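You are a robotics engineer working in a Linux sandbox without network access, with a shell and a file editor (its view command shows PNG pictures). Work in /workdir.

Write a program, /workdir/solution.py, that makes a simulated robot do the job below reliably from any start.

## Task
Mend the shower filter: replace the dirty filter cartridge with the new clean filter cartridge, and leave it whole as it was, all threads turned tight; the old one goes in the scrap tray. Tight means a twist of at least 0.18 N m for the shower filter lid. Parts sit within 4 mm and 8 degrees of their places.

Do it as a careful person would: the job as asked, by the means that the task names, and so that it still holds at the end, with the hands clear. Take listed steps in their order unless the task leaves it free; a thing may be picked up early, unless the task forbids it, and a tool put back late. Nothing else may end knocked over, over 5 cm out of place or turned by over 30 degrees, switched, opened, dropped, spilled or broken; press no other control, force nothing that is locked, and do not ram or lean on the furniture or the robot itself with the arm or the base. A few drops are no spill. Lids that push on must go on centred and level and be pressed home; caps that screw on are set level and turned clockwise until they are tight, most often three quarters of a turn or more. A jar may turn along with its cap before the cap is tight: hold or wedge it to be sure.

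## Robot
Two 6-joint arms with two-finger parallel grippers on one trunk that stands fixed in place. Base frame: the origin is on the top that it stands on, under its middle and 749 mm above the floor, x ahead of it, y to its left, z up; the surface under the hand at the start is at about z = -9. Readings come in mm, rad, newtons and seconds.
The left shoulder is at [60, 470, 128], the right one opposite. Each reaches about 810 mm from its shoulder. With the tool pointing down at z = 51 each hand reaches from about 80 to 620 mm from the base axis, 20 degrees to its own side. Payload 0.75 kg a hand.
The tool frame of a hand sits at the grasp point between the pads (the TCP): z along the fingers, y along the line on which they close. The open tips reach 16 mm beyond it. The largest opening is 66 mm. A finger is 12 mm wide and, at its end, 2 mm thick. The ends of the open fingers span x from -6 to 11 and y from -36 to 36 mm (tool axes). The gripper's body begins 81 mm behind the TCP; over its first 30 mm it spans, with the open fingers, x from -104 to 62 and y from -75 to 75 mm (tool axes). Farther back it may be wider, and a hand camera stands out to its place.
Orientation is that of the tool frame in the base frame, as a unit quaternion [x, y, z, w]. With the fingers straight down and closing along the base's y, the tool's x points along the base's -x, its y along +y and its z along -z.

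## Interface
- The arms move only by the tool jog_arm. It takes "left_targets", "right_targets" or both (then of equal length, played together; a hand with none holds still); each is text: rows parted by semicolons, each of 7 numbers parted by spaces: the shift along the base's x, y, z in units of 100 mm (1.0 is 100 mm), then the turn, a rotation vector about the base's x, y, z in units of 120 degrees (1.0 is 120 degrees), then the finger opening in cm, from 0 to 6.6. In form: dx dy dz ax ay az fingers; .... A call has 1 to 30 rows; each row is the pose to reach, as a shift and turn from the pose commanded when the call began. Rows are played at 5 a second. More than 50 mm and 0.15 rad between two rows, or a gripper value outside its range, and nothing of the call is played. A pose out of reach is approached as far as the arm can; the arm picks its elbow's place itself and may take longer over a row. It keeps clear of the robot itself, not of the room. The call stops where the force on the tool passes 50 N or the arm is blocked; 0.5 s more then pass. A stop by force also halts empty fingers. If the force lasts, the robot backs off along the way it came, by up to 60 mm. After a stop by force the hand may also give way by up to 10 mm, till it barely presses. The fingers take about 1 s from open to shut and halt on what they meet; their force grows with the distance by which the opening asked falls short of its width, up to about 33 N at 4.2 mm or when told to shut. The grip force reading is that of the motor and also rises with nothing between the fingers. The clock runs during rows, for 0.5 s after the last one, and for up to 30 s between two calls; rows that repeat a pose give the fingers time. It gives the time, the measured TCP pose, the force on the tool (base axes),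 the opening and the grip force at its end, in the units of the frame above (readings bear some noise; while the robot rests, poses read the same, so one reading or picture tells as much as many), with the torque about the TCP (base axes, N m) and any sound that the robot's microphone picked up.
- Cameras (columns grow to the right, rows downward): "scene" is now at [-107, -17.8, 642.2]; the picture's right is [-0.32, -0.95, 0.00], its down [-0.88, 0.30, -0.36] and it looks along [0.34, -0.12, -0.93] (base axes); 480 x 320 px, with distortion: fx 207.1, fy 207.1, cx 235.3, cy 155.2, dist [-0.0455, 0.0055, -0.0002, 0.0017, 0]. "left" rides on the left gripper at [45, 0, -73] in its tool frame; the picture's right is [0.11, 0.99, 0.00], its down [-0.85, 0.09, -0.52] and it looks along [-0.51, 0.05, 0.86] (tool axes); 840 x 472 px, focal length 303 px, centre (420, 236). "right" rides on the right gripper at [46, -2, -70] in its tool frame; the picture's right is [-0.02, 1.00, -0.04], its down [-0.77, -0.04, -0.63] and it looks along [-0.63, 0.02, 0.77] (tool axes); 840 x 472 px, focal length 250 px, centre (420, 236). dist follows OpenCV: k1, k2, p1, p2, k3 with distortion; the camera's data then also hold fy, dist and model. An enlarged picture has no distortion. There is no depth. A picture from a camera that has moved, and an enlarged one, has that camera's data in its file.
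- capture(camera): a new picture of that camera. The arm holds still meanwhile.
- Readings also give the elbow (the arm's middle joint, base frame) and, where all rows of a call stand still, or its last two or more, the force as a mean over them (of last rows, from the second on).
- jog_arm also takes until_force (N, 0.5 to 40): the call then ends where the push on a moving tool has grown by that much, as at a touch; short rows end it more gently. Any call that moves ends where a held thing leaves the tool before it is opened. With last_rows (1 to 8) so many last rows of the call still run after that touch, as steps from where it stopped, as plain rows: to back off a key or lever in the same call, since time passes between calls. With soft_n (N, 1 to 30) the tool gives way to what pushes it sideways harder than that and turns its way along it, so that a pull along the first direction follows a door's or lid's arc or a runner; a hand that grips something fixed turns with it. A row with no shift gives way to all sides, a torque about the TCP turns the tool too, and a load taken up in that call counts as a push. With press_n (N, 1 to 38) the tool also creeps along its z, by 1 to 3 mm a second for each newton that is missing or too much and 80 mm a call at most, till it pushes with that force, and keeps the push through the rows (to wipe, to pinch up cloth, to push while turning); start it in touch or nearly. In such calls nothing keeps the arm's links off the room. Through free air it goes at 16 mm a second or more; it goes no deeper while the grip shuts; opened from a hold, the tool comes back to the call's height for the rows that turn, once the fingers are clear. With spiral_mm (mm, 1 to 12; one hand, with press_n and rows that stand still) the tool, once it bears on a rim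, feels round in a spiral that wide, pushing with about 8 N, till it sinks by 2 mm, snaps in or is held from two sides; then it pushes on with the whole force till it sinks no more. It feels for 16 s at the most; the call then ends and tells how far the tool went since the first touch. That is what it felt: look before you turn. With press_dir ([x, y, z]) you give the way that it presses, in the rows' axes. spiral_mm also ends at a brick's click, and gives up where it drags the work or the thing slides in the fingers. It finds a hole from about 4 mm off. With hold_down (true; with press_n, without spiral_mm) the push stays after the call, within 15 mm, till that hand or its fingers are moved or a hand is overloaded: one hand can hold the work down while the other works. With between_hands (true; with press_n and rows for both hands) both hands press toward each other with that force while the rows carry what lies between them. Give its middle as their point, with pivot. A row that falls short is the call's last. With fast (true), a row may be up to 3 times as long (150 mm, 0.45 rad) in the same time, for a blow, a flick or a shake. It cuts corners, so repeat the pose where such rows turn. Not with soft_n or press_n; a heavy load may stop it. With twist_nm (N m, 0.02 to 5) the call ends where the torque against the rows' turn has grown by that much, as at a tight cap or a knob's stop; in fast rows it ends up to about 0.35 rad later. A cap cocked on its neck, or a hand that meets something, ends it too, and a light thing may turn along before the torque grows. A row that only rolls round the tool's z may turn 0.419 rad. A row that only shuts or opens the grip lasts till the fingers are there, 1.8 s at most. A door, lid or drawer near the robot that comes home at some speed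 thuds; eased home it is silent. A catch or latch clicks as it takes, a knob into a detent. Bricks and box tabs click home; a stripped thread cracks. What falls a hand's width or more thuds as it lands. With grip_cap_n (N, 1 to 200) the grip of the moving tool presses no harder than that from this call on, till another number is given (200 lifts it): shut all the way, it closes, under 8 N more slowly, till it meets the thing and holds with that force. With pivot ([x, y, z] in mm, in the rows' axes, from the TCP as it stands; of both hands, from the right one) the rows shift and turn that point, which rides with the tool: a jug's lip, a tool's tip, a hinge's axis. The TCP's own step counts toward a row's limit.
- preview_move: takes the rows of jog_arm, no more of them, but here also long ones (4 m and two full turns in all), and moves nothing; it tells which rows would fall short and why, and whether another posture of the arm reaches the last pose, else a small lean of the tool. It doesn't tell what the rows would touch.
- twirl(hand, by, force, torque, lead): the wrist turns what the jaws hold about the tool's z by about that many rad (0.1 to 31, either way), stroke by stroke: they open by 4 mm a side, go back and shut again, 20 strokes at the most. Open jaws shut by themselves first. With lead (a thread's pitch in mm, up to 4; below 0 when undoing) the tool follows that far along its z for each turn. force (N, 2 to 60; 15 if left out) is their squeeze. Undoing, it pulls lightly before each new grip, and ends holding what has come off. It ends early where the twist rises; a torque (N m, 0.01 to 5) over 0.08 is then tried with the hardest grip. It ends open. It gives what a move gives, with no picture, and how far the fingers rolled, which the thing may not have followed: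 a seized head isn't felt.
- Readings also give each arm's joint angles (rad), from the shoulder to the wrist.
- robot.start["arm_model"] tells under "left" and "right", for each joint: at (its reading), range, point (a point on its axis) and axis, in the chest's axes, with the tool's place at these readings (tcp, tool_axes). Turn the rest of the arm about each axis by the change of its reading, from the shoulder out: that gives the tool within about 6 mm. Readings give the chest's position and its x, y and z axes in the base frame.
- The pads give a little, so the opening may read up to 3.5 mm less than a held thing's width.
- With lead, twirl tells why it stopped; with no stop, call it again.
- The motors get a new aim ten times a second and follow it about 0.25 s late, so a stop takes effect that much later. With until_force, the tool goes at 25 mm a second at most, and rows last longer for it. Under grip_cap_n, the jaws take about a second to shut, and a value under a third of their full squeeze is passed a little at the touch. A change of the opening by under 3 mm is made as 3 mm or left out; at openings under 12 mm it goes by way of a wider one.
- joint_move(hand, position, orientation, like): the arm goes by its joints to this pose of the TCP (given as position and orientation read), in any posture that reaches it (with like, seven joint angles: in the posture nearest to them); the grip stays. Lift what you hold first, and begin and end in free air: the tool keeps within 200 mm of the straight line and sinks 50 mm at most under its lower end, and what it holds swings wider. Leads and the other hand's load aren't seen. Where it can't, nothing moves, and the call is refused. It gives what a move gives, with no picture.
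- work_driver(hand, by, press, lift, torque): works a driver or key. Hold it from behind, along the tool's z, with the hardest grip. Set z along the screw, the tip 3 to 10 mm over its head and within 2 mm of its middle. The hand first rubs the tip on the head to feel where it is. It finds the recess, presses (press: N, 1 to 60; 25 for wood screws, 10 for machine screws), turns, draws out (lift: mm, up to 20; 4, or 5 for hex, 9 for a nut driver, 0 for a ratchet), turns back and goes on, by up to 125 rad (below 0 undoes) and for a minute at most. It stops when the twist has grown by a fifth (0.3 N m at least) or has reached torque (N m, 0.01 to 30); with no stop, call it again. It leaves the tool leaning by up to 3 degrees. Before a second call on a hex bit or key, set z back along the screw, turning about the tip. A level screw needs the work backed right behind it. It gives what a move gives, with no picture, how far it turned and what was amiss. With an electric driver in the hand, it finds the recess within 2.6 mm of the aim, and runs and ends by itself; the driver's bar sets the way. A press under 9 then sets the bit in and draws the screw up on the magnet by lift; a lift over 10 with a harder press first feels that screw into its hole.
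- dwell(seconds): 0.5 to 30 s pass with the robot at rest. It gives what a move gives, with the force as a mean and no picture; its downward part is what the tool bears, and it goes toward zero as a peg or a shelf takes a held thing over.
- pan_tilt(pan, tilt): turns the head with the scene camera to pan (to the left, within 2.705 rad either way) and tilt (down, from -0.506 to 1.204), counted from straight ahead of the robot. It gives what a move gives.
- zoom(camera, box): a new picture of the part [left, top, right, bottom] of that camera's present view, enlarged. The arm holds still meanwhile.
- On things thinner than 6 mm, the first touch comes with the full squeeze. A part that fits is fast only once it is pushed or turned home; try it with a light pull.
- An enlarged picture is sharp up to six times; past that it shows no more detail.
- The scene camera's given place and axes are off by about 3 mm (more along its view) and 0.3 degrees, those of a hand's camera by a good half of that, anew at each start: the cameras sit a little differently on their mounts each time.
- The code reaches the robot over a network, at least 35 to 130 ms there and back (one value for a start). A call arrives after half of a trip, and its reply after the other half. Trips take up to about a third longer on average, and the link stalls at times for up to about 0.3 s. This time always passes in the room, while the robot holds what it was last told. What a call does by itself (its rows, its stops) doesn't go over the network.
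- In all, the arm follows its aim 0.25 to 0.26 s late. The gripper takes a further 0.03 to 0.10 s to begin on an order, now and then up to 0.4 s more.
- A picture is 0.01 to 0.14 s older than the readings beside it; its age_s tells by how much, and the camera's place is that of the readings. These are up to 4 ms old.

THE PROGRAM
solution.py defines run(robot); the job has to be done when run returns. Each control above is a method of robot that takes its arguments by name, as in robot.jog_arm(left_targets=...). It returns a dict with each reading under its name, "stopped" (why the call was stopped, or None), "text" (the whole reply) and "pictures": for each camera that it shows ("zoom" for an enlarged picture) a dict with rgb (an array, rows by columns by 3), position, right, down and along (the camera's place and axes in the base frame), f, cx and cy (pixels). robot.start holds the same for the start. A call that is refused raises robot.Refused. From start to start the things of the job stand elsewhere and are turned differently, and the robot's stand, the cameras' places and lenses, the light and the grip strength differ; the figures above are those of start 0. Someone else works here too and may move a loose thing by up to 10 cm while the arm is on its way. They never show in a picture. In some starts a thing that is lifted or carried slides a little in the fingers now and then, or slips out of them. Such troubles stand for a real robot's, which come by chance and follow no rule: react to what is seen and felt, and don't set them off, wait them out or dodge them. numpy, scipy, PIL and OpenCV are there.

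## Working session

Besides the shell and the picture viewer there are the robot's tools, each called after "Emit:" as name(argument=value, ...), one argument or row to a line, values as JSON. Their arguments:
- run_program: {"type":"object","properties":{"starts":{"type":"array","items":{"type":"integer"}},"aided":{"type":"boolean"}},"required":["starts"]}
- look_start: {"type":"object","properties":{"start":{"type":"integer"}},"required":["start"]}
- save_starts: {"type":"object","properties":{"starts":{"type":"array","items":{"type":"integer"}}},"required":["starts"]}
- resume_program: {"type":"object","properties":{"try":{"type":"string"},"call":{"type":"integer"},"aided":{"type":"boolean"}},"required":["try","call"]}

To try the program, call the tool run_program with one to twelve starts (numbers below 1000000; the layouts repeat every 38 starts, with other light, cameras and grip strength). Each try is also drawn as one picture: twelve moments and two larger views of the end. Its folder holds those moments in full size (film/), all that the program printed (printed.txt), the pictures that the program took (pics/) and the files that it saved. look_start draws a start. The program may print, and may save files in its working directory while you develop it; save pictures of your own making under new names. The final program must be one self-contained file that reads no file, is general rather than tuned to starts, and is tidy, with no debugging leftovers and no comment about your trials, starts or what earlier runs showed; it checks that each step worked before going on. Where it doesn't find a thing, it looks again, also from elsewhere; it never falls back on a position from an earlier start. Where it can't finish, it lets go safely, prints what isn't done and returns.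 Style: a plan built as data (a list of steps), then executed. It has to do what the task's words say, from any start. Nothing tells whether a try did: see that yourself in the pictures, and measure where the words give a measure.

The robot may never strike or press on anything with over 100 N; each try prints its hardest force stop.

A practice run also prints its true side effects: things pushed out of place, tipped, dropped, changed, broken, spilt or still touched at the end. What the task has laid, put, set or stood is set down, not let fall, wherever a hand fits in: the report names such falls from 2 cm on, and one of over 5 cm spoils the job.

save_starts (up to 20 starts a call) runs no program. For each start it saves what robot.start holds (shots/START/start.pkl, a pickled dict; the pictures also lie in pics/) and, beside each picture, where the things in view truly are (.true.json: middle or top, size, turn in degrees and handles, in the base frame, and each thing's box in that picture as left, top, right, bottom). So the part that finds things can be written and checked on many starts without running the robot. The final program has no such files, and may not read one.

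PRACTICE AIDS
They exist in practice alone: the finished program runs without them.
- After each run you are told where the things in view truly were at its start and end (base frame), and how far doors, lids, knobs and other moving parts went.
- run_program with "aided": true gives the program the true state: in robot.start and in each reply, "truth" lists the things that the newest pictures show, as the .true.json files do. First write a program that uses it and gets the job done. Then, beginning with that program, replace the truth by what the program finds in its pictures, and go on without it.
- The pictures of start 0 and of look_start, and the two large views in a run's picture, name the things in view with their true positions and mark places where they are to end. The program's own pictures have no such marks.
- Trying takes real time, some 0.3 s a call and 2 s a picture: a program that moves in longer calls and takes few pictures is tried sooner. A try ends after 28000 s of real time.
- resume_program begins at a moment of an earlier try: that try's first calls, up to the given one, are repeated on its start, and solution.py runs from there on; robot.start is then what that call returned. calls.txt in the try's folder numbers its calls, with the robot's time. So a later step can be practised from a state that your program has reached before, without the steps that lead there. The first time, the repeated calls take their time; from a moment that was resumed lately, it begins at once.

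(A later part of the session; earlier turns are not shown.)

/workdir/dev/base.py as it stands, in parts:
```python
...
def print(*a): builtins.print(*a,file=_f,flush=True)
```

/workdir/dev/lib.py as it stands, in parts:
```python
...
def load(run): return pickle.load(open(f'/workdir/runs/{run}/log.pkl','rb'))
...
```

```bash
cd /workdir && cat src/a_kin.py src/b_parts.py src/c_view.py
```

```text
import itertools
import math
from dataclasses import dataclass, field, replace

import cv2
import numpy as np
from scipy.optimize import least_squares
from scipy.spatial.transform import Rotation

UP = np.array([0.0, 0.0, 1.0])
SIDES = ("left", "right")


# ---------------------------------------------------------------- geometry

def unit(v):
    return v / (np.linalg.norm(v, axis=-1, keepdims=True) + 1e-12)


def length(v):
    return float(np.linalg.norm(v))


def wrap(angle):
    return (angle + math.pi) % (2 * math.pi) - math.pi


def heading(angle):
    return np.array([math.cos(angle), math.sin(angle), 0.0])


def turn(vector):
    return Rotation.from_rotvec(vector).as_matrix()


def turn_vector(matrix):
    return Rotation.from_matrix(matrix).as_rotvec()


def degrees_between(a, b):
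    return math.degrees(math.atan2(length(np.cross(a, b)), a @ b))


def turn_onto(a, b):
    """The smallest rotation that takes direction a to direction b."""
    return turn(unit(np.cross(a, b)) * math.radians(degrees_between(a, b)))


def across(axis):
    """Two unit vectors square to the axis and to each other."""
    first = unit(np.cross(axis, np.eye(3)[np.argmin(np.abs(axis))]))
    return first, np.cross(axis, first)


def about(index, angle):
    c, s = math.cos(angle), math.sin(angle)
    i, j = (index + 1) % 3, (index + 2) % 3
    matrix = np.eye(3)
    matrix[i, i], matrix[j, j], matrix[i, j], matrix[j, i] = c, c, -s, s
    return matrix


@dataclass(frozen=True, eq=False)
class Pose:
    p: np.ndarray
    R: np.ndarray

    def __matmul__(self, other):
        return Pose(self.p + self.R @ other.p, self.R @ other.R)

    def inverse(self):
        return Pose(-self.p @ self.R, self.R.T)

    def apply(self, points):
        return self.p + points @ self.R.T

    def shifted(self, by):
        return Pose(self.p + by, self.R)

    def backed(self, distance):
        return self.shifted(-distance * self.R[:, 2])

    def turned(self, matrix, pivot):
        return Pose(pivot + matrix @ (self.p - pivot), matrix @ self.R)

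    def toward(self, other, share):
        spin = turn_vector(other.R @ self.R.T)
        return Pose(self.p + share * (other.p - self.p), turn(share * spin) @ self.R)

    def gap(self, other):
        """Distance (mm) and angle (rad) to another pose."""
        return length(other.p - self.p), length(turn_vector(other.R @ self.R.T))


# -------------------------------------------------------------- kinematics

SHOULDER = {"left": np.array([60.0, 470.0, 128.0]), "right": np.array([60.0, -470.0, 128.0])}
LINKS = np.array([[0, 0, 0], [0, 0, 0], [59.55, 0, 300], [200, 0, 0], [100, 0, 0], [0, 0, 0]])
JOINT_AXES = (2, 1, 1, 0, 1, 0)
JOINT_ZERO = np.array([0, 0, math.pi / 2, 0, 0, 0])
JOINT_LOW = np.array([-2.9, -1.7, 0.35, -2.9, -1.72, -2.9])
JOINT_HIGH = np.array([2.9, 1.14, 2.95, 2.9, 2.12, 2.9])
UPPER_ARM, FOREARM, HAND = length(LINKS[2]), 300.0, 199.75
WRIST_TO_TOOL = np.array([[0.0, 0, 1], [0, 1, 0], [-1, 0, 0]])


def tool_axes(azimuth, pitch):
    """Fingers along the azimuth (rad), pitched down (degrees), closing on a level line."""
    return about(2, azimuth) @ about(1, math.radians(pitch)) @ WRIST_TO_TOOL


def bearing(side, point):
    return math.atan2(point[1] - SHOULDER[side][1], point[0] - SHOULDER[side][0])


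def link_frames(side, joints):
    """The frames of the six links and, last, of the tool."""
    frames, frame = [], Pose(SHOULDER[side], np.eye(3))
    for link, axis, angle in zip(LINKS, JOINT_AXES, joints - JOINT_ZERO):
        frame = frame @ Pose(link, about(axis, angle))
        frames.append(frame)
    return frames + [frame @ Pose(np.array([HAND, 0, 0]), WRIST_TO_TOOL)]


def forward(side, joints):
    return link_frames(side, joints)[-1]


def inverse(side, pose, near=None):
    """Elbow-up joint angles for a tool pose, with the wrist nearest to `near`; None if out of reach."""
    wrist = pose.p - HAND * pose.R[:, 2] - SHOULDER[side]
    span = length(wrist)
    if not 120 < span < UPPER_ARM + FOREARM - 4:
        return None
    waist = math.atan2(wrist[1], wrist[0])
    rise = math.asin(wrist[2] / span)
    upper = rise + math.acos((UPPER_ARM ** 2 + span ** 2 - FOREARM ** 2) / (2 * UPPER_ARM * span))
    dip = math.acos((FOREARM ** 2 + span ** 2 - UPPER_ARM ** 2) / (2 * FOREARM * span)) - rise
    shoulder = math.atan2(LINKS[2, 2], LINKS[2, 0]) - upper
    rest = (about(2, waist) @ about(1, dip)).T @ pose.R @ WRIST_TO_TOOL.T
    wanted = 0.0 if near is None else near[3]
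    roll = math.atan2(rest[1, 0], -rest[2, 0]) if rest[0, 0] < 0.99999 else wanted
    if abs(wrap(roll - wanted)) > math.pi / 2:
        roll = wrap(roll + math.pi)
    rest = about(0, roll).T @ rest
    joints = np.array([waist, shoulder, dip - shoulder + math.pi / 2, roll,
                       math.atan2(-rest[2, 0], rest[0, 0]), math.atan2(-rest[1, 2], rest[1, 1])])
    return joints if np.all(joints > JOINT_LOW) and np.all(joints < JOINT_HIGH) else None


# --------------------------------------------------------------- the parts
# Proportions in mm at scale 1; the scale itself is measured at run time.

CARTRIDGE_R, CARTRIDGE_H, CAP_H = 18.5, 95.0, 4.8
HOUSING_R, HOUSING_H, WALL_R, FLOOR_H = 28.0, 78.0, 26.8, 14.0
COLLAR_LOW, LID_SEAT = 62.2, 66.4
LID_R, LID_H, NIPPLE_R, NIPPLE_H = 28.5, 70.0, 10.0, 13.0


@dataclass(frozen=True)
class Shape:
    """A round part, described by the edges that it shows."""
    profile: tuple      # (height, radius) of what is opaque
    circles: tuple      # (radius, height)
    walls: tuple        # (radius, from, to)
    loose_above: float = math.inf   # what lies above this height may stand a little higher

    @property
    def height(self):
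        return self.profile[-1][0]

    @property
    def radius(self):
        return max(r for _, r in self.profile)

    def under(self, other, z, loose=False):
        """This shape with another one standing on it at height z."""
        return Shape(self.profile + tuple((h + z, r) for h, r in other.profile),
                     self.circles + tuple((r, h + z) for r, h in other.circles if h > 1),
                     self.walls + tuple((r, a + z, b + z) for r, a, b in other.walls),
                     z + 1 if loose else math.inf)


CARTRIDGE = Shape(
    ((0, CARTRIDGE_R), (CARTRIDGE_H, CARTRIDGE_R)),
    ((CARTRIDGE_R, 0.4), (CARTRIDGE_R, CAP_H), (CARTRIDGE_R, CARTRIDGE_H - CAP_H),
     (CARTRIDGE_R, CARTRIDGE_H - 0.4), (9.0, CARTRIDGE_H), (9.0, 0.0)),
    ((18.1, CAP_H, CARTRIDGE_H - CAP_H),))
LID = Shape(
    ((0, LID_R), (47.0, LID_R), (52.0, 26.8), (LID_H - NIPPLE_H, NIPPLE_R), (LID_H, NIPPLE_R)),
    ((LID_R, 0.4), (LID_R, 47.0), (26.8, 52.0), (9.6, LID_H), (6.0, LID_H)),
    ((LID_R, 1.0, 47.0), (NIPPLE_R, LID_H - NIPPLE_H, LID_H)))
BOWL = Shape(
    ((0, HOUSING_R), (FLOOR_H, HOUSING_R), (FLOOR_H, CARTRIDGE_R), (COLLAR_LOW, CARTRIDGE_R),
     (COLLAR_LOW, HOUSING_R), (LID_SEAT, HOUSING_R)),
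    ((HOUSING_R, 0.5), (HOUSING_R, FLOOR_H - 0.4), (CARTRIDGE_R, FLOOR_H + 0.2),
     (HOUSING_R, COLLAR_LOW), (HOUSING_R, LID_SEAT - 0.3)),
    ((HOUSING_R, 1.0, FLOOR_H), (18.1, FLOOR_H + CAP_H, COLLAR_LOW)))
FILTER = BOWL.under(LID, LID_SEAT, loose=True)


@dataclass(frozen=True, eq=False)
class Body:
    """A shape at a place: the middle of its foot, and its axis."""
    shape: Shape
    foot: np.ndarray
    axis: np.ndarray
    scale: float
    play: float = 0.0   # how far its loose upper part stands high

    def at(self, height):
        return self.foot + self.axis * height * self.scale

    @property
    def middle(self):
        return self.at(self.shape.height / 2)

    @property
    def top(self):
        return self.at(self.shape.height) + self.play * self.axis

    @property
    def radius(self):
        return self.shape.radius * self.scale

    def moved(self, pose):
        return replace(self, foot=pose.apply(self.foot), axis=pose.R @ self.axis)

    def outline(self, eye, spacing=2.0):
        """Points on the edges that show from the eye, their directions, and which of them are loose."""
        shape = self.shape
        frame = np.array([*across(self.axis), self.axis])
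        eye = frame @ (eye - self.foot) / self.scale
        points, tangents = [], []
        for r, z in shape.circles:
            a = np.linspace(0, 2 * math.pi, int(2 * math.pi * max(r, 12) / spacing), endpoint=False)
            points.append(np.c_[r * np.cos(a), r * np.sin(a), np.full(len(a), z)])
            tangents.append(np.c_[-np.sin(a), np.cos(a), np.zeros(len(a))])
        for (r, low, high), sign in itertools.product(shape.walls, (-1, 1)):
            if length(eye[:2]) > 1.1 * r:
                a = math.atan2(eye[1], eye[0]) + sign * math.acos(r / length(eye[:2]))
                foreshortened = length(eye[:2]) / length(eye - UP * low)
                z = np.arange(low + 1, high, spacing / foreshortened)
                points.append(r * heading(a) + np.outer(z, UP))
                tangents.append(np.tile(UP, (len(z), 1)))
        points, tangents = np.vstack(points), np.vstack(tangents)
        sight = points[:, None] + unit(eye - points)[:, None] * np.geomspace(0.25, 140, 50)[:, None]
        solid = np.interp(sight[..., 2], *zip(*shape.profile), left=0, right=0)
        shows = ~(np.hypot(sight[..., 0], sight[..., 1]) < solid - 0.7).any(1)
        loose = points[shows, 2] > shape.loose_above
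        placed = self.foot + self.scale * points[shows] @ frame + np.outer(loose * self.play, self.axis)
        return placed, tangents[shows] @ frame, loose


# ------------------------------------------------------------------ vision

def sample(image, pixels):
    """The image at pixel positions (rows by columns by 2); zero outside it."""
    return cv2.remap(image, np.clip(pixels, -9, 9999).astype(np.float32), None, cv2.INTER_LINEAR)


@dataclass
class Fit:
    """A body fitted to a picture, in the camera's frame."""
    body: Body
    weight: np.ndarray  # whitens an error in (middle, axis)
    quality: float      # share of its outline that lies on edges
    play_sd: float


class View:
    """An undistorted picture. Points and bodies are given in its camera's frame."""

    def __init__(self, picture, camera, joints=None):
        self.rgb = picture["rgb"].astype(np.float32)
        self.f = picture["f"]
        self.centre = np.array([picture["cx"], picture["cy"]])
        self.size = np.array(self.rgb.shape[1::-1])
        self.camera, self.joints = camera, joints
        self.read_pose = Pose(np.array(picture["position"], float), Rotation.from_matrix(
            np.column_stack([picture[k] for k in ("right", "down", "along")])).as_matrix())
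        smooth = cv2.GaussianBlur(self.rgb, (0, 0), 1.0)
        self.dx = cv2.Sobel(smooth, -1, 1, 0, scale=0.125)
        self.dy = cv2.Sobel(smooth, -1, 0, 1, scale=0.125)
        self.grain = 1.0 + 2.5 * float(np.median(np.sqrt((self.dx ** 2 + self.dy ** 2).sum(2))))
        self.open = np.ones(self.rgb.shape[:2], np.float32)

    def pixels(self, points):
        return self.centre + self.f * points[..., :2] / np.maximum(points[..., 2:], 1.0)

    def rays(self, pixels):
        flat = (np.asarray(pixels, float) - self.centre) / self.f
        return np.concatenate([flat, np.ones_like(flat[..., :1])], -1)

    def trace(self, points, tangents):
        """Pixel positions and normals of edge points."""
        pixels = self.pixels(points)
        along = unit(self.pixels(points + 0.1 * tangents) - pixels)
        return pixels, along[..., ::-1] * [1, -1]

    def edge_field(self, blur):
        """Edge directions as doubled angles, of length near 1 on any clear edge."""
        xx, yy, xy = (self.dx ** 2).sum(2), (self.dy ** 2).sum(2), (self.dx * self.dy).sum(2)
        energy = xx + yy
        norm = 0.5 * (energy + cv2.GaussianBlur(energy, (0, 0), 2.0)) + self.grain ** 2
        return cv2.GaussianBlur(np.dstack([xx - yy, 2 * xy]) * (self.open / norm)[..., None], (0, 0), blur)

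    @staticmethod
    def agreement(edges, pixels, normals):
        """How well each row of outline pixels lies along the edge field."""
        doubled = np.stack([normals[..., 0] ** 2 - normals[..., 1] ** 2,
                            2 * normals[..., 0] * normals[..., 1]], -1)
        return (sample(edges, pixels) * doubled).sum(-1).mean(-1)

    def search(self, body, reach):
        """The body moved, by up to `reach` mm, to where its outline suits the picture best."""
        per_mm = self.f / body.middle[2]
        step = max(1.0, 0.5 * per_mm, reach * per_mm / 45)
        edges = self.edge_field(max(1.0, 0.8 * step))
        line = np.arange(-reach * per_mm, reach * per_mm + step, step)
        shifts = np.stack(np.meshgrid(line, line), -1).reshape(-1, 2)
        shifts = shifts[np.hypot(*shifts.T) <= reach * per_mm + step]
        sight, best = unit(body.middle), (-math.inf, body)
        stretch = min(0.08, 0.6 * reach / length(body.middle))
        for far, roll in itertools.product((0, -stretch, stretch) if stretch > 0.02 else (0,),
                                           (0, -0.06, 0.06) if stretch > 0.05 else (0,)):
            tried = body.moved(Pose(far * body.middle, turn(roll * sight)))
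            pixels, normals = self.trace(*tried.outline(np.zeros(3), 3.0)[:2])
            scores = self.agreement(edges, pixels + shifts[:, None], normals)
            if scores.max() > best[0]:
                aim = unit(self.rays(self.pixels(tried.middle) + shifts[scores.argmax()]))
                best = scores.max(), tried.moved(Pose(np.zeros(3), turn_onto(sight, aim)))
        return best[1]

    def nearest_edges(self, pixels, normals, reach):
        """For each outline pixel: the offset to the edge along its normal, and that edge's clarity."""
        offsets = np.arange(-math.ceil(2 * reach) - 2, math.ceil(2 * reach) + 3) * 0.5
        probes = pixels[:, None] + normals[:, None] * offsets[:, None]
        dx, dy = sample(self.dx, probes), sample(self.dy, probes)
        nx, ny = normals[:, None, :1], normals[:, None, 1:]
        slope = np.linalg.norm(dx * nx + dy * ny, axis=2)
        askew = np.linalg.norm(dx * ny - dy * nx, axis=2)[:, 1:-1]
        before, here, after = slope[:, :-2], slope[:, 1:-1], slope[:, 2:]
        peak = (here >= before) & (here > after) & (here > 1.5 * askew)
        merit = peak * here / (here + 3 * self.grain) * np.exp(-(offsets[1:-1] / reach) ** 2)
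        pick = np.arange(len(pixels)), merit.argmax(1)
        bend = np.minimum(before[pick] - 2 * here[pick] + after[pick], -1e-6)
        found = offsets[1:-1][pick[1]] + 0.25 * np.clip((before[pick] - after[pick]) / bend, -1, 1)
        return found, peak[pick] * here[pick] ** 2 / (here[pick] ** 2 + self.grain ** 2)

    def fit(self, body, lean_sd=5.0):
        """Draw the body's outline onto the edges near it; None if too little of it is in sight."""
        first = body
        px = max(1.0, 0.3 * self.f / length(body.middle))
        prior = 1 / np.array([25, 25, 25, math.radians(lean_sd), math.radians(lean_sd), 1.5]) ** 2
        for reach in px * np.array([7, 7, 5, 4, 3, 2.5, 2, 2, 2]):
            points, tangents, loose = body.outline(np.zeros(3))
            pixels, normals = self.trace(points, tangents)
            in_sight = (sample(self.open, pixels[None])[0] > 0.99) & (points[:, 2] > 10)
            if in_sight.sum() < 40:
                return None
            miss, clarity = self.nearest_edges(pixels, normals, reach)
            trust = in_sight * clarity / (1 + (miss / (0.4 * reach)) ** 2) / (1.5 * px) ** 2
            pull = np.c_[self.f * normals, -((pixels - self.centre) * normals).sum(1)] / points[:, 2:]
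            leans = np.array(across(body.axis))
            jacobian = np.c_[pull, np.cross(points - body.middle, pull) @ np.cross(body.axis, leans).T,
                             loose * (pull @ body.axis)]
            information = jacobian.T @ (jacobian * trust[:, None])
            drift = np.r_[body.middle - first.middle, leans @ (body.axis - first.axis), body.play - first.play]
            step = np.linalg.solve(information + np.diag(prior), jacobian.T @ (trust * miss) - prior * drift)
            axis = unit(body.axis + step[3:5] @ leans)
            foot = body.middle + step[:3] - axis * body.scale * body.shape.height / 2
            body = replace(body, foot=foot, axis=axis, play=body.play + step[5])
        spread = np.linalg.inv(information + np.diag(prior * [1, 1, 1, 0, 0, 1] + [0, 0, 0, 9, 9, 0]))
        floor = np.diag([0.3, 0.3, 0.3, 0.007, 0.007]) ** 2
        floor[:3, :3] += np.outer(body.middle, body.middle) * 0.006 ** 2
        whiten = np.linalg.inv(np.linalg.cholesky(spread[:5, :5] + floor))
        quality = (clarity * (np.abs(miss) < 1.2 * px))[in_sight].sum() / max(in_sight.sum(), 0.4 * len(points))
        return Fit(body, np.c_[whiten[:, :3], whiten[:, 3:] @ leans], float(quality), math.sqrt(spread[5, 5]))
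```

```bash
cd /workdir && cat src/d_calib.py src/e_arm.py dev/spy.py dev/exp1.py dev/lib.py
```

```text
# ------------------------------------------------------------- calibration

@dataclass
class Sighting:
    """A part seen standing upright, its foot `raised` above the table (at scale 1)."""
    camera: str
    joints: np.ndarray
    read_pose: Pose
    fit: Fit
    site: int
    raised: float


class Calibration:
    """One estimate, from all sightings, of the arms' and cameras' errors, the table's height,
    the parts' scale and the sites where parts stand or stood."""

    TABLE, SCALE = 0, 1
    MOUNT = {"scene": slice(2, 8), "left": slice(8, 14), "right": slice(14, 20)}
    OFFSETS = {"left": slice(20, 26), "right": slice(29, 35)}
    SHIFT = {"left": slice(26, 29), "right": slice(35, 38)}

    def __init__(self):
        arm = [*np.radians([1.2, 0.4, 0.4, 3.5, 2.5, 3.0]), 7, 7, 4]
        hand_camera = [0.9, 0.9, 1.6, 0.003, 0.003, 0.003]
        self.sd = np.array([6, 0.1, 2, 2, 3.5, 0.005, 0.005, 0.005] + 2 * hand_camera + 2 * arm)
        self.prior = np.r_[-5.0, 1.0, np.zeros(36)]
        self.x = self.prior.copy()
        self.spread = np.diag(self.sd ** 2)
        self.sightings = []

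    @property
    def table(self):
        return float(self.x[self.TABLE])

    @property
    def scale(self):
        return float(self.x[self.SCALE])

    def new_site(self, point):
        self.prior, self.x = np.r_[self.prior, point[:2]], np.r_[self.x, point[:2]]
        self.sd = np.r_[self.sd, 60, 60]
        self.spread = np.pad(self.spread, (0, 2)) + np.diag(np.r_[np.zeros(len(self.x) - 2), 3600, 3600])
        return len(self.x) - 2

    def standing(self, shape, site, raised=0.0):
        return Body(shape, np.r_[self.x[site:site + 2], self.table + raised * self.scale], UP, self.scale)

    def correction(self, side, joints):
        """What takes a hand's pose as read to its true pose."""
        true = forward(side, joints + self.x[self.OFFSETS[side]]).shifted(self.x[self.SHIFT[side]])
        return true @ forward(side, joints).inverse()

    def camera_pose(self, seen):
        mount = self.x[self.MOUNT[seen.camera]]
        pose = seen.read_pose @ Pose(mount[:3], turn(mount[3:]))
        return pose if seen.camera == "scene" else self.correction(seen.camera, seen.joints) @ pose

    def predict(self, seen, body):
        """A body's middle and axis in a camera's frame, and their slopes along the estimate."""
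        camera = self.camera_pose(seen)
        middle, axis = (body.middle - camera.p) @ camera.R, body.axis @ camera.R
        slopes = np.zeros((6, len(self.x)))
        slopes[:, self.MOUNT[seen.camera]] = -np.block([
            [np.eye(3), np.cross(np.eye(3), middle).T], [np.zeros((3, 3)), np.cross(np.eye(3), axis).T]])
        if seen.camera != "scene":
            frames = link_frames(seen.camera, seen.joints + self.x[self.OFFSETS[seen.camera]])
            axes = np.array([f.R[:, i] for f, i in zip(frames, JOINT_AXES)])
            levers = body.middle - np.array([f.p for f in frames[:6]])
            slopes[:, self.OFFSETS[seen.camera]] = -np.c_[np.cross(axes, levers) @ camera.R,
                                                          np.cross(axes, body.axis) @ camera.R].T
            slopes[:3, self.SHIFT[seen.camera]] = -camera.R.T
        return np.r_[middle, axis], slopes, camera

    def doubt(self, seen, body):
        """How far (mm) the body may appear from where it is expected in that camera."""
        slopes = self.predict(seen, body)[1][:3]
        return math.sqrt(np.linalg.eigvalsh(slopes @ self.spread @ slopes.T)[-1])

    def residual(self, sighting):
        found = sighting.fit.body
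        body = self.standing(found.shape, sighting.site, sighting.raised)
        value, slopes, camera = self.predict(sighting, body)
        slopes[:3, [sighting.site, sighting.site + 1, self.TABLE]] = camera.R.T
        slopes[:3, self.SCALE] = camera.R[2] * (sighting.raised + found.shape.height / 2) - value[:3] / self.scale
        value[:3] *= found.scale / self.scale
        return sighting.fit.weight @ (value - np.r_[found.middle, found.axis]), sighting.fit.weight @ slopes

    def surprise(self, sighting):
        """How many standard deviations a new sighting lies from the estimate."""
        miss, slopes = self.residual(sighting)
        return math.sqrt(miss @ np.linalg.solve(np.eye(5) + slopes @ self.spread @ slopes.T, miss))

    def add(self, sighting):
        self.sightings.append(sighting)
        for tolerance in (1e3, 12, 6, 3, 3, 3):
            information = np.diag(self.sd ** -2.0)
            gradient = (self.x - self.prior) / self.sd ** 2
            for seen in self.sightings:
                miss, slopes = self.residual(seen)
                trust = 1 / (1 + miss @ miss / tolerance ** 2)
                information += trust * slopes.T @ slopes
                gradient += trust * slopes.T @ miss
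            self.spread = np.linalg.inv(information)
            self.x = self.x - self.spread @ gradient


# ---------------------------------------------------------------- the arms

WIDE_OPEN = 66.0
PAD = np.array([2.5, 0.0, 6.0])         # middle of the finger pads, in the tool frame
FINGER_TIP = 16.0
DEAD_BAND = np.radians([0.22, 0.38, 0.28, 0, 0, 0])


class Trouble(Exception):
    """A step did not work out."""


class Arm:
    """One arm, moved by true (calibrated) poses."""

    def __init__(self, rig, side):
        self.rig, self.side = rig, side
        self.opening = WIDE_OPEN
        self.slack = np.zeros(6)        # where each joint's aim stands within its friction

    def read(self, name):
        return np.array(self.rig.readings[f"{self.side}_{name}"], float)

    @property
    def joints(self):
        angles = self.read("joint angles")[[0, 1, 3, 4, 5, 6]]
        return angles * [-1, 1, 1, -1, 1, -1] if self.side == "left" else angles

    @property
    def read_pose(self):
        return Pose(self.read("position"), Rotation.from_quat(self.read("orientation")).as_matrix())

    @property
    def pose(self):
        return self.rig.calibration.correction(self.side, self.joints) @ self.read_pose

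    @property
    def width(self):
        return float(self.read("gripper_width"))

    def jog(self, rows, **options):
        """Play rows of (shift in mm, turn in rad), counted from the present aim."""
        before = self.joints
        text = ";".join(" ".join(f"{v:.5f}" for v in (*row[:3] / 100, *np.degrees(row[3:]) / 120,
                                                      self.opening / 10)) for row in np.array(rows, float))
        reply = self.rig.call("jog_arm", **{f"{self.side}_targets": text}, **options)
        moved = self.joints - before
        self.slack = np.where(np.abs(moved) > 0.003, DEAD_BAND * np.sign(moved), self.slack)
        return reply

    def follow(self, poses, rest=1, **options):
        """Go through true poses, one a row, taking up each joint's friction where it turns back."""
        calibration = self.rig.calibration
        for first in range(0, len(poses), 28):
            start, joints, slack, rows = self.read_pose, self.joints, self.slack, []
            previous = inverse(self.side, start, joints)
            for pose in poses[first:first + 28]:
                for _ in range(2):
                    aim = calibration.correction(self.side, joints).inverse() @ pose
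                    solved = inverse(self.side, aim, joints)
                    joints = joints if solved is None else solved
                if solved is not None and previous is not None:
                    slack = np.clip(slack + 2.5 * (solved - previous), -DEAD_BAND, DEAD_BAND)
                previous = solved
                aim = forward(self.side, joints + slack - self.slack) @ forward(self.side, joints).inverse() @ aim
                rows.append(np.r_[aim.p - start.p, turn_vector(aim.R @ start.R.T)])
            self.slack = slack
            reply = self.jog(rows + rows[-1:] * (rest if first + 28 >= len(poses) else 0), **options)
            if reply["stopped"]:
                break
        return reply

    def line(self, goal, step=20.0, **options):
        start = self.pose
        distance, angle = start.gap(goal)
        count = max(1, math.ceil(distance / step), math.ceil(angle / 0.1))
        return self.follow([start.toward(goal, (i + 1) / count) for i in range(count)], **options)

    def settle(self, goal, within=1.0, tries=7):
        """Creep onto a nearby pose; tells whether the hand got there."""
        for attempt in range(tries + 1):
            distance, angle = self.pose.gap(goal)
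            if distance < within * (1 + 0.1 * attempt) and angle < 0.008 * max(1.0, within):
                return True
            if attempt < tries:
                self.line(goal)
        return False

    def fingers(self, opening, **options):
        self.opening = float(np.clip(opening, 0, WIDE_OPEN))
        return self.jog(np.zeros((3, 6)), **options)


class Rig:
    """The robot, its newest readings and its calibration."""

    def __init__(self, robot):
        self.robot, self.readings = robot, robot.start
        self.calibration = Calibration()
        self.arms = {side: Arm(self, side) for side in SIDES}
        self.lenses = {name: View(picture, name) for name, picture in robot.start["pictures"].items()}
        self.mounts = {side: self.arms[side].read_pose.inverse() @ self.lenses[side].read_pose for side in SIDES}

    def call(self, control, **arguments):
        reply = getattr(self.robot, control)(**arguments)
        if "left_position" in reply:
            self.readings = reply
        return reply

    def lens(self, camera):
        """The camera's full view as it stands now (its picture is an old one)."""
        lens = self.lenses[camera]
        if camera != "scene":
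            lens.joints, lens.read_pose = self.arms[camera].joints, self.arms[camera].read_pose @ self.mounts[camera]
        return lens

    def picture(self, camera, points=None, margin=0.0):
        """A new picture, enlarged on these points and `margin` mm around them."""
        lens = self.lens(camera)
        low, high = np.zeros(2), lens.size
        if points is not None:
            seen = self.calibration.camera_pose(lens).inverse().apply(np.atleast_2d(points))
            pixels, border = lens.pixels(seen), margin * lens.f / np.maximum(seen[:, 2:], 30)
            low, high = np.clip([(pixels - border).min(0), (pixels + border).max(0)], 0, lens.size)
            finest = 1 / 6 if camera == "scene" else lens.f / max(seen[:, 2].mean(), 30) / 3.5
            half = lens.size / 2 * min(1.0, max(finest, 1 / 6, *((high - low) / lens.size)))
            middle = np.clip((low + high) / 2, half, lens.size - half)
            low, high = middle - half, middle + half
        if camera != "scene" and high[0] - low[0] > 0.9 * lens.size[0]:
            picture = self.call("capture", camera=camera)["pictures"][camera]
        else:
            picture = self.call("zoom", camera=camera, box=[int(v) for v in (*low, *high)])["pictures"]["zoom"]
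        return View(picture, camera, lens.joints)



import builtins, pickle, traceback
np.set_printoptions(precision=2,suppress=True,linewidth=200)
_out=open('out.txt','w')
def dprint(*a): builtins.print(*a,file=_out,flush=True)
class Spy:
    def __init__(s,robot):
        s.r=robot; s.start=robot.start; s.Refused=robot.Refused; s.log=[]; s.last=robot.start; s.T={}; s.shown={}
        s.note(robot.start)
    def note(s,r):
        for t in r.get('truth',[]):
            if 'centre' in t: s.T[t['name'].replace('shower filter ','').split()[0]]=t
        o=''
        for k,t in s.T.items():
            v='%d,%d,%d y%d t%d'%(*t['centre'],t['yaw'],t['tilt'])
            if s.shown.get(k)!=v: s.shown[k]=v; o+=f' | {k[:5]} {v}'
        return o
    def __getattr__(s,name):
        def f(**k):
            r=getattr(s.r,name)(**k)
            if 't' in r: s.last=r
            s.log.append((name,k,r,{a:b for a,b in s.last.items() if a!='pictures'}))
            o=f'{len(s.log)} {name[:5]} '+' '.join(f'{a}={np.round(b,2) if isinstance(b,(float,list)) else b}' for a,b in k.items() if 'targets' not in a and a!='box')
            for h in ('left','right'):
                if h+'_targets' in k or k.get('hand')==h:
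                    if h+'_targets' in k:
                        rows=k[h+'_targets'].split(';'); w=np.array(rows[-1].split(),float); o+=' %s n%d d(%.1f %.1f %.1f) r%.0f'%(h[0].upper(),len(rows),*w[:3]*100,np.linalg.norm(w[3:6])*120)
                    if 't' in r: o+=' -> (%.1f %.1f %.1f) q6 %.2f F(%.0f %.0f %.0f) Tz %.2f w%.1f g%.0f'%(*r[h+'_position'],r[h+'_joint angles'][6],*r[h+'_ft_force'],r[h+'_wrist_torque'][2],r[h+'_gripper_width'],r[h+'_grip_force'])
            ex={a:b for a,b in r.items() if a not in s.KEYS and 'allow' not in a and 'mean' not in a and 'times' not in a and not a.startswith(('left_','right_'))}
            if r['stopped']: o+=f' STOP {r["stopped"]}'
            if ex: o+=f' {ex}'
            dprint(o+s.note(r))
            return r
        return f
    KEYS={'stopped','text','t','chest position','chest axes','head pan, tilt','pictures','truth','taken','arm_model'}
    def save(s): pickle.dump((s.start,s.log),open('log.pkl','wb'))
def sight(rig,cam,shape,site):
    cal=rig.calibration; w=cal.standing(shape,site); reach=4+2.5*cal.doubt(rig.lens(cam),w)
    reach=min(reach,60)
    v=rig.picture(cam,[w.foot,w.top],w.radius+reach)
    f=v.fit(v.search(w.moved(cal.camera_pose(v).inverse()),reach))
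    if f is None: dprint('  none'); return
    sg=Sighting(cam,v.joints,v.read_pose,f,site,0); su=cal.surprise(sg); dprint('  q %.2f su %.1f'%(f.quality,su))
    if su<6 and f.quality>.45: cal.add(sg)
def run(robot):
    robot=Spy(robot)
    try: main(robot)
    finally: robot.save()
def main(robot):
    rig=Rig(robot); cal=rig.calibration; T=robot.T; L,R=rig.arms['left'],rig.arms['right']
    cal.x[1]=T['clean']['size'][2]/95
    sf=cal.new_site(np.array(T['housing']['centre'])); sc=cal.new_site(np.array(T['clean']['centre']))
    sight(rig,'scene',FILTER,sf); sight(rig,'scene',CARTRIDGE,sc)
    F=lambda:cal.standing(FILTER,sf)
    az=bearing('left',F().foot)
    L.line(Pose(L.pose.p,tool_axes(az,90)))
    for a,pi,d in ((0,60,80),(0,80,60),(1.2,90,40),(-1.2,90,40)):
        L.line(Pose(F().top,tool_axes(az+a,pi)).backed(d)); sight(rig,'left',FILTER,sf)
    L.line(Pose(F().top+[0,200,100],tool_axes(az,90)))
    ha=math.radians(100); R.line(Pose(R.pose.p,tool_axes(bearing('right',R.pose.p),90)))
    for a,pi,d in ((80,65,90),(100,55,60)):
        R.line(Pose(F().top,tool_axes(math.radians(a),pi)).backed(d)); sight(rig,'right',FILTER,sf)
    Rh=tool_axes(ha,16); G=lambda:Pose(F().at(50)-Rh@PAD,Rh)
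    R.line(Pose(G().backed(80).p+[0,0,40],tool_axes(ha,35))); sight(rig,'right',FILTER,sf)
    R.line(G().backed(55)); R.settle(G().backed(50)); sight(rig,'right',FILTER,sf)
    dprint(cal.x[:2],cal.x[38:],np.degrees(cal.x[20:26]),cal.x[26:29],np.degrees(cal.x[29:35]),cal.x[35:38])
    R.settle(G().backed(30)); R.line(G(),step=5); R.settle(G()); rig.picture('right')
    R.fingers(0); rig.picture('right'); rig.picture('scene',F().middle,90)
    Rt=tool_axes(az,90); N=Pose(F().top+UP*5,Rt)
    L.line(N.backed(40)); L.fingers(36); L.settle(N.backed(25)); sight(rig,'left',FILTER,sf)
    N=Pose(F().top+UP*5,Rt); L.settle(N.backed(15)); L.line(N,step=5); L.settle(N); rig.picture('left')
    L.fingers(0); rig.picture('left'); rig.picture('right'); rig.picture('scene',F().top,140)
    for i in range(8):
        r=rig.call('twirl',hand='left',by=-3.0,force=33,lead=-2.5,torque=1.0)
        if L.width<23: break
    rig.picture('left'); rig.picture('right')
import glob,pickle,json,sys
for _f in sorted(glob.glob('/workdir/src/[a-y]_*.py')): exec(compile(open(_f).read(),_f,'exec'))
np.set_printoptions(precision=2,suppress=True,linewidth=200)
def load(run): return pickle.load(open(f'/workdir/runs/{run}/log.pkl','rb'))
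def truths(st,log=()):
    T={}
    for r in [st]+[l[2] for l in log]:
        for t in r.get('truth',[]):
            if 'centre' in t: T.setdefault(t['name'].replace('shower filter ','').split()[0],t)
    return T
def draw(view,bodies,size=400,text=''):
    pts=[view.pixels(b.outline(np.zeros(3))[0]) for b in bodies]
    P=np.clip(np.vstack(pts),0,view.size); c=(P.min(0)+P.max(0))/2; h=max(20,(P.max(0)-P.min(0)).max()*.6); k=size/2/h
    M=np.array([[k,0,size/2-k*c[0]],[0,k,size/2-k*c[1]]])
    im=cv2.warpAffine((255*(view.rgb[...,::-1]/255)**.7).astype(np.uint8),M,(size,size),flags=cv2.INTER_CUBIC)
    for p,col in zip(pts[::-1],((0,255,0),(0,0,255),(0,255,255))):
        for u,v in p@M[:,:2].T+M[:,2]:
            if 0<=u<size-1 and 0<=v<size-1: im[int(round(v)),int(round(u))]=col
    cv2.putText(im,text,(2,14),0,.45,(0,255,255),1)
    return im
def sheet(ims,cols,out='/workdir/dev/v.png'):
    ims=list(ims); ims+= [np.zeros_like(ims[0])]*(-len(ims)%cols)
    cv2.imwrite(out,np.vstack([np.hstack(ims[i:i+cols]) for i in range(0,len(ims),cols)]))
def getq(l,h):
    if h=='scene': return None
    q=np.array(l[h+'_joint angles'])[[0,1,3,4,5,6]]
    return q*[-1,1,1,-1,1,-1] if h=='left' else q
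def showcal(c):
    sd=np.sqrt(np.diag(c.spread))
    print('table %.2f+-%.2f scale %.4f+-%.4f'%(c.table,sd[0],c.scale,sd[1]),'sites',c.x[38:],'scene',c.x[2:5],np.degrees(c.x[5:8]))
    for h in SIDES: print(h,np.degrees(c.x[c.OFFSETS[h]]),'+-',np.degrees(sd[c.OFFSETS[h]]),c.x[c.SHIFT[h]],'cam',c.x[c.MOUNT[h]][:3])
```

```bash
cd /workdir && ls runs/009_start1 runs/009_start1/pics && cat dev/mont.py && python -c "
import pickle
st,log=pickle.load(open('runs/009_start1/log.pkl','rb'))
for l in log[50:]:
    print(l[0],l[1] if l[0]!='jog_arm' else '')
    if l[0]=='twirl': print(l[2]['text'])
    for t in l[2].get('truth',[]):
        if 'lid' in t['name'] or 'hous' in t['name']: print('   ',t)
"
```

```text
runs/009_start1:
calls.txt
film
film.png
log.pkl
out.txt
pics
printed.txt
solution.py

runs/009_start1/pics:
000_left.json
000_left.png
000_right.json
000_right.png
000_scene.json
000_scene.png
001_zoom.json
001_zoom.png
002_zoom.json
002_zoom.png
006_zoom.json
006_zoom.png
008_zoom.json
008_zoom.png
011_zoom.json
011_zoom.png
014_zoom.json
014_zoom.png
019_zoom.json
019_zoom.png
022_zoom.json
022_zoom.png
024_zoom.json
024_zoom.png
030_zoom.json
030_zoom.png
037_right.json
037_right.png
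039_right.json
039_right.png
040_zoom.json
040_zoom.png
049_zoom.json
049_zoom.png
060_left.json
060_left.png
063_left.json
063_left.png
064_right.json
064_right.png
065_zoom.json
065_zoom.png
074_left.json
074_left.png
075_right.json
075_right.png
import sys
from PIL import Image, ImageDraw
# usage: mont.py out cols width files...
out,cols,w=sys.argv[1],int(sys.argv[2]),int(sys.argv[3]); fs=sys.argv[4:]
ims=[Image.open(f).convert('RGB') for f in fs]
ims=[i.resize((w,int(i.height*w/i.width)),Image.LANCZOS) for i in ims]
h=max(i.height for i in ims); rows=(len(ims)+cols-1)//cols
M=Image.new('RGB',(cols*w,rows*h))
for k,i in enumerate(ims):
    ImageDraw.Draw(i).text((2,2),'/'.join(fs[k].split('/')[-3::2]),fill=(255,255,0))
    M.paste(i,(w*(k%cols),h*(k//cols)))
M.save(out)
jog_arm 
    {'name': 'shower filter housing', 'centre': [201.0, 39.0, 41.0], 'size': [60.0, 60.0, 84.0], 'yaw': 74.0, 'tilt': 0, 'foot_top_z': [-1.0, 83.0]}
    {'name': 'shower filter lid', 'centre': [201.0, 39.0, 109.0], 'size': [61.0, 61.0, 75.0], 'yaw': -174.0, 'tilt': 0, 'foot_top_z': [71.0, 146.0]}
capture {'camera': 'left'}
    {'name': 'shower filter housing', 'centre': [201.0, 39.0, 41.0], 'size': [60.0, 60.0, 84.0], 'yaw': 74.0, 'tilt': 0, 'foot_top_z': [-1.0, 83.0]}
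    {'name': 'shower filter lid', 'centre': [201.0, 39.0, 109.0], 'size': [61.0, 61.0, 75.0], 'yaw': -174.0, 'tilt': 0, 'foot_top_z': [71.0, 146.0]}
capture {'camera': 'right'}
    {'name': 'shower filter housing', 'centre': [201.0, 39.0, 41.0], 'size': [60.0, 60.0, 84.0], 'yaw': 74.0, 'tilt': 0, 'foot_top_z': [-1.0, 83.0]}
    {'name': 'shower filter lid', 'centre': [201.0, 39.0, 109.0], 'size': [61.0, 61.0, 75.0], 'yaw': -174.0, 'tilt': 0, 'foot_top_z': [71.0, 146.0]}
zoom {'camera': 'scene', 'box': [161, 61, 337, 177]}
    {'name': 'shower filter housing', 'centre': [201.0, 39.0, 41.0], 'size': [60.0, 60.0, 84.0], 'yaw': 74.0, 'tilt': 0, 'foot_top_z': [-1.0, 83.0]}
    {'name': 'shower filter lid', 'centre': [201.0, 39.0, 109.0], 'size': [61.0, 61.0, 75.0], 'yaw': -174.0, 'tilt': 0, 'foot_top_z': [71.0, 146.0]}
twirl {'hand': 'left', 'by': -3.0, 'force': 33, 'lead': -2.5, 'torque': 1.0}
t: 86.1
left_position: [206.3, 45.7, 149.5]
left_orientation: [-0.395, 0.919, 0.014, 0.002]
left_ft_force: [1.6, -4.2, 0.8]
left_mean force: [1.21, -3.79, 1.49]
left_wrist_torque: [0.12, -0.05, -0.01]
left_gripper_width: 31.4
left_grip_force: 0.1
left_joint angles: [1.239, 0.344, 0.0, 1.365, -0.002, 1.461, 2.051]
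left_elbow: [110.9, 321.1, 390.0]
right_position: [187.1, 37.1, 46.5]
right_orientation: [0.623, -0.513, -0.458, -0.372]
right_ft_force: [0.0, 1.1, 0.2]
right_mean force: [-0.11, -0.1, 0.57]
right_wrist_torque: [0.0, -0.02, -0.02]
right_gripper_width: 54.4
right_grip_force: 32.5
right_joint angles: [1.096, 0.513, 0.0, 2.059, 2.229, 0.855, -2.672]
right_elbow: [151.2, -292.9, 359.9]
chest position: [0.0, -0.1, 128.0]
chest axes: [[1.0, 0.0, 0.0], [0.0, 1.0, 0.0], [0.0, 0.0, 1.0]]
head pan, tilt: [0.176, 1.178]
fingers rolled: -3.002
strokes: 3
    {'name': 'shower filter housing', 'centre': [201.0, 39.0, 41.0], 'size': [60.0, 60.0, 84.0], 'yaw': 74.0, 'tilt': 0, 'foot_top_z': [-1.0, 83.0]}
    {'name': 'shower filter lid', 'centre': [201.0, 39.0, 110.0], 'size': [61.0, 61.0, 75.0], 'yaw': -3.0, 'tilt': 0, 'foot_top_z': [72.0, 147.0]}
twirl {'hand': 'left', 'by': -3.0, 'force': 33, 'lead': -2.5, 'torque': 1.0}
t: 124.0
left_position: [205.9, 45.6, 151.3]
left_orientation: [-0.497, 0.868, 0.014, 0.003]
left_ft_force: [2.8, -7.8, 2.3]
left_mean force: [2.49, -8.52, 2.86]
left_wrist_torque: [0.14, -0.05, 0.06]
left_gripper_width: 31.7
left_grip_force: 0.0
left_joint angles: [1.241, 0.342, 0.0, 1.36, 0.0, 1.466, 2.279]
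left_elbow: [111.1, 321.9, 390.9]
right_position: [186.9, 37.2, 46.6]
right_orientation: [0.624, -0.513, -0.458, -0.372]
right_ft_force: [-0.4, -0.4, 0.2]
right_mean force: [-0.18, -0.2, 0.23]
right_wrist_torque: [0.01, 0.02, 0.0]
right_gripper_width: 54.4
right_grip_force: 33.1
right_joint angles: [1.096, 0.513, 0.0, 2.059, 2.231, 0.855, -2.674]
right_elbow: [151.2, -292.9, 359.9]
chest position: [0.0, -0.1, 128.0]
chest axes: [[1.0, 0.0, 0.0], [0.0, 1.0, 0.0], [0.0, 0.0, 1.0]]
head pan, tilt: [0.176, 1.178]
fingers rolled: -3.002
strokes: 4
    {'name': 'shower filter housing', 'centre': [201.0, 39.0, 41.0], 'size': [60.0, 60.0, 84.0], 'yaw': 75.0, 'tilt': 0, 'foot_top_z': [-1.0, 83.0]}
    {'name': 'shower filter lid', 'centre': [201.0, 40.0, 111.0], 'size': [61.0, 61.0, 75.0], 'yaw': 166.0, 'tilt': 0, 'foot_top_z': [73.0, 148.0]}
twirl {'hand': 'left', 'by': -3.0, 'force': 33, 'lead': -2.5, 'torque': 1.0}
t: 180.9
left_position: [206.8, 46.8, 153.2]
left_orientation: [-0.183, 0.983, 0.023, 0.001]
left_ft_force: [0.4, -2.7, 1.0]
left_mean force: [0.76, -2.8, 1.5]
left_wrist_torque: [0.14, -0.03, 0.0]
left_gripper_width: 31.7
left_grip_force: 0.0
left_joint angles: [1.241, 0.351, 0.0, 1.342, -0.007, 1.494, 1.609]
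left_elbow: [112.0, 319.9, 389.0]
right_position: [186.4, 37.7, 46.9]
right_orientation: [0.624, -0.512, -0.459, -0.372]
right_ft_force: [0.6, 0.0, -0.1]
right_mean force: [-0.21, -0.18, 0.06]
right_wrist_torque: [0.16, 0.06, 0.05]
right_gripper_width: 54.4
right_grip_force: 32.5
right_joint angles: [1.096, 0.513, 0.0, 2.059, 2.232, 0.857, -2.674]
right_elbow: [151.2, -292.9, 359.9]
chest position: [0.0, -0.1, 128.0]
chest axes: [[1.0, 0.0, 0.0], [0.0, 1.0, 0.0], [0.0, 0.0, 1.0]]
head pan, tilt: [0.176, 1.178]
fingers rolled: -2.478
strokes: 6
stopped: it turns too hard, or the strokes slip, at about 0.26 N m
    {'name': 'shower filter housing', 'centre': [200.0, 40.0, 41.0], 'size': [60.0, 60.0, 84.0], 'yaw': 75.0, 'tilt': 1, 'foot_top_z': [-1.0, 84.0]}
    {'name': 'shower filter lid', 'centre': [200.0, 40.0, 112.0], 'size': [61.0, 61.0, 75.0], 'yaw': -14.0, 'tilt': 1, 'foot_top_z': [74.0, 150.0]}
twirl {'hand': 'left', 'by': -3.0, 'force': 33, 'lead': -2.5, 'torque': 1.0}
t: 219.2
left_position: [205.1, 47.4, 153.9]
left_orientation: [-0.645, 0.764, 0.025, 0.007]
left_ft_force: [3.0, -8.2, 1.8]
left_wrist_torque: [-0.02, -0.08, -0.19]
left_gripper_width: 19.5
left_grip_force: 33.1
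left_joint angles: [1.237, 0.353, 0.0, 1.337, 0.005, 1.504, 2.639]
left_elbow: [112.0, 319.0, 389.1]
right_position: [186.2, 37.6, 46.8]
right_orientation: [0.625, -0.511, -0.459, -0.372]
right_ft_force: [1.2, -0.3, -0.4]
right_wrist_torque: [0.18, 0.07, 0.14]
right_gripper_width: 54.4
right_grip_force: 32.4
right_joint angles: [1.096, 0.513, 0.0, 2.059, 2.231, 0.857, -2.676]
right_elbow: [151.2, -292.9, 359.9]
chest position: [0.0, -0.1, 128.0]
chest axes: [[1.0, 0.0, 0.0], [0.0, 1.0, 0.0], [0.0, 0.0, 1.0]]
head pan, tilt: [0.176, 1.178]
fingers rolled: -1.815
strokes: 4
stopped: the arm has no room for the strokes
    {'name': 'shower filter housing', 'centre': [200.0, 39.0, 41.0], 'size': [60.0, 60.0, 84.0], 'yaw': 75.0, 'tilt': 1, 'foot_top_z': [-1.0, 84.0]}
    {'name': 'shower filter lid', 'centre': [200.0, 40.0, 112.0], 'size': [61.0, 61.0, 75.0], 'yaw': 89.0, 'tilt': 1, 'foot_top_z': [74.0, 150.0]}
capture {'camera': 'left'}
    {'name': 'shower filter housing', 'centre': [200.0, 39.0, 41.0], 'size': [60.0, 60.0, 84.0], 'yaw': 75.0, 'tilt': 1, 'foot_top_z': [-1.0, 84.0]}
    {'name': 'shower filter lid', 'centre': [200.0, 40.0, 112.0], 'size': [61.0, 61.0, 75.0], 'yaw': 89.0, 'tilt': 1, 'foot_top_z': [74.0, 150.0]}
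capture {'camera': 'right'}
    {'name': 'shower filter housing', 'centre': [200.0, 39.0, 41.0], 'size': [60.0, 60.0, 84.0], 'yaw': 75.0, 'tilt': 1, 'foot_top_z': [-1.0, 84.0]}
    {'name': 'shower filter lid', 'centre': [200.0, 40.0, 112.0], 'size': [61.0, 61.0, 75.0], 'yaw': 89.0, 'tilt': 1, 'foot_top_z': [74.0, 150.0]}
```

```bash
cd /workdir && python dev/mont.py dev/v.png 2 700 runs/009_start1/pics/{060_left,063_left,064_right,065_zoom,074_left,075_right}.png
```

```text
(no output)
```

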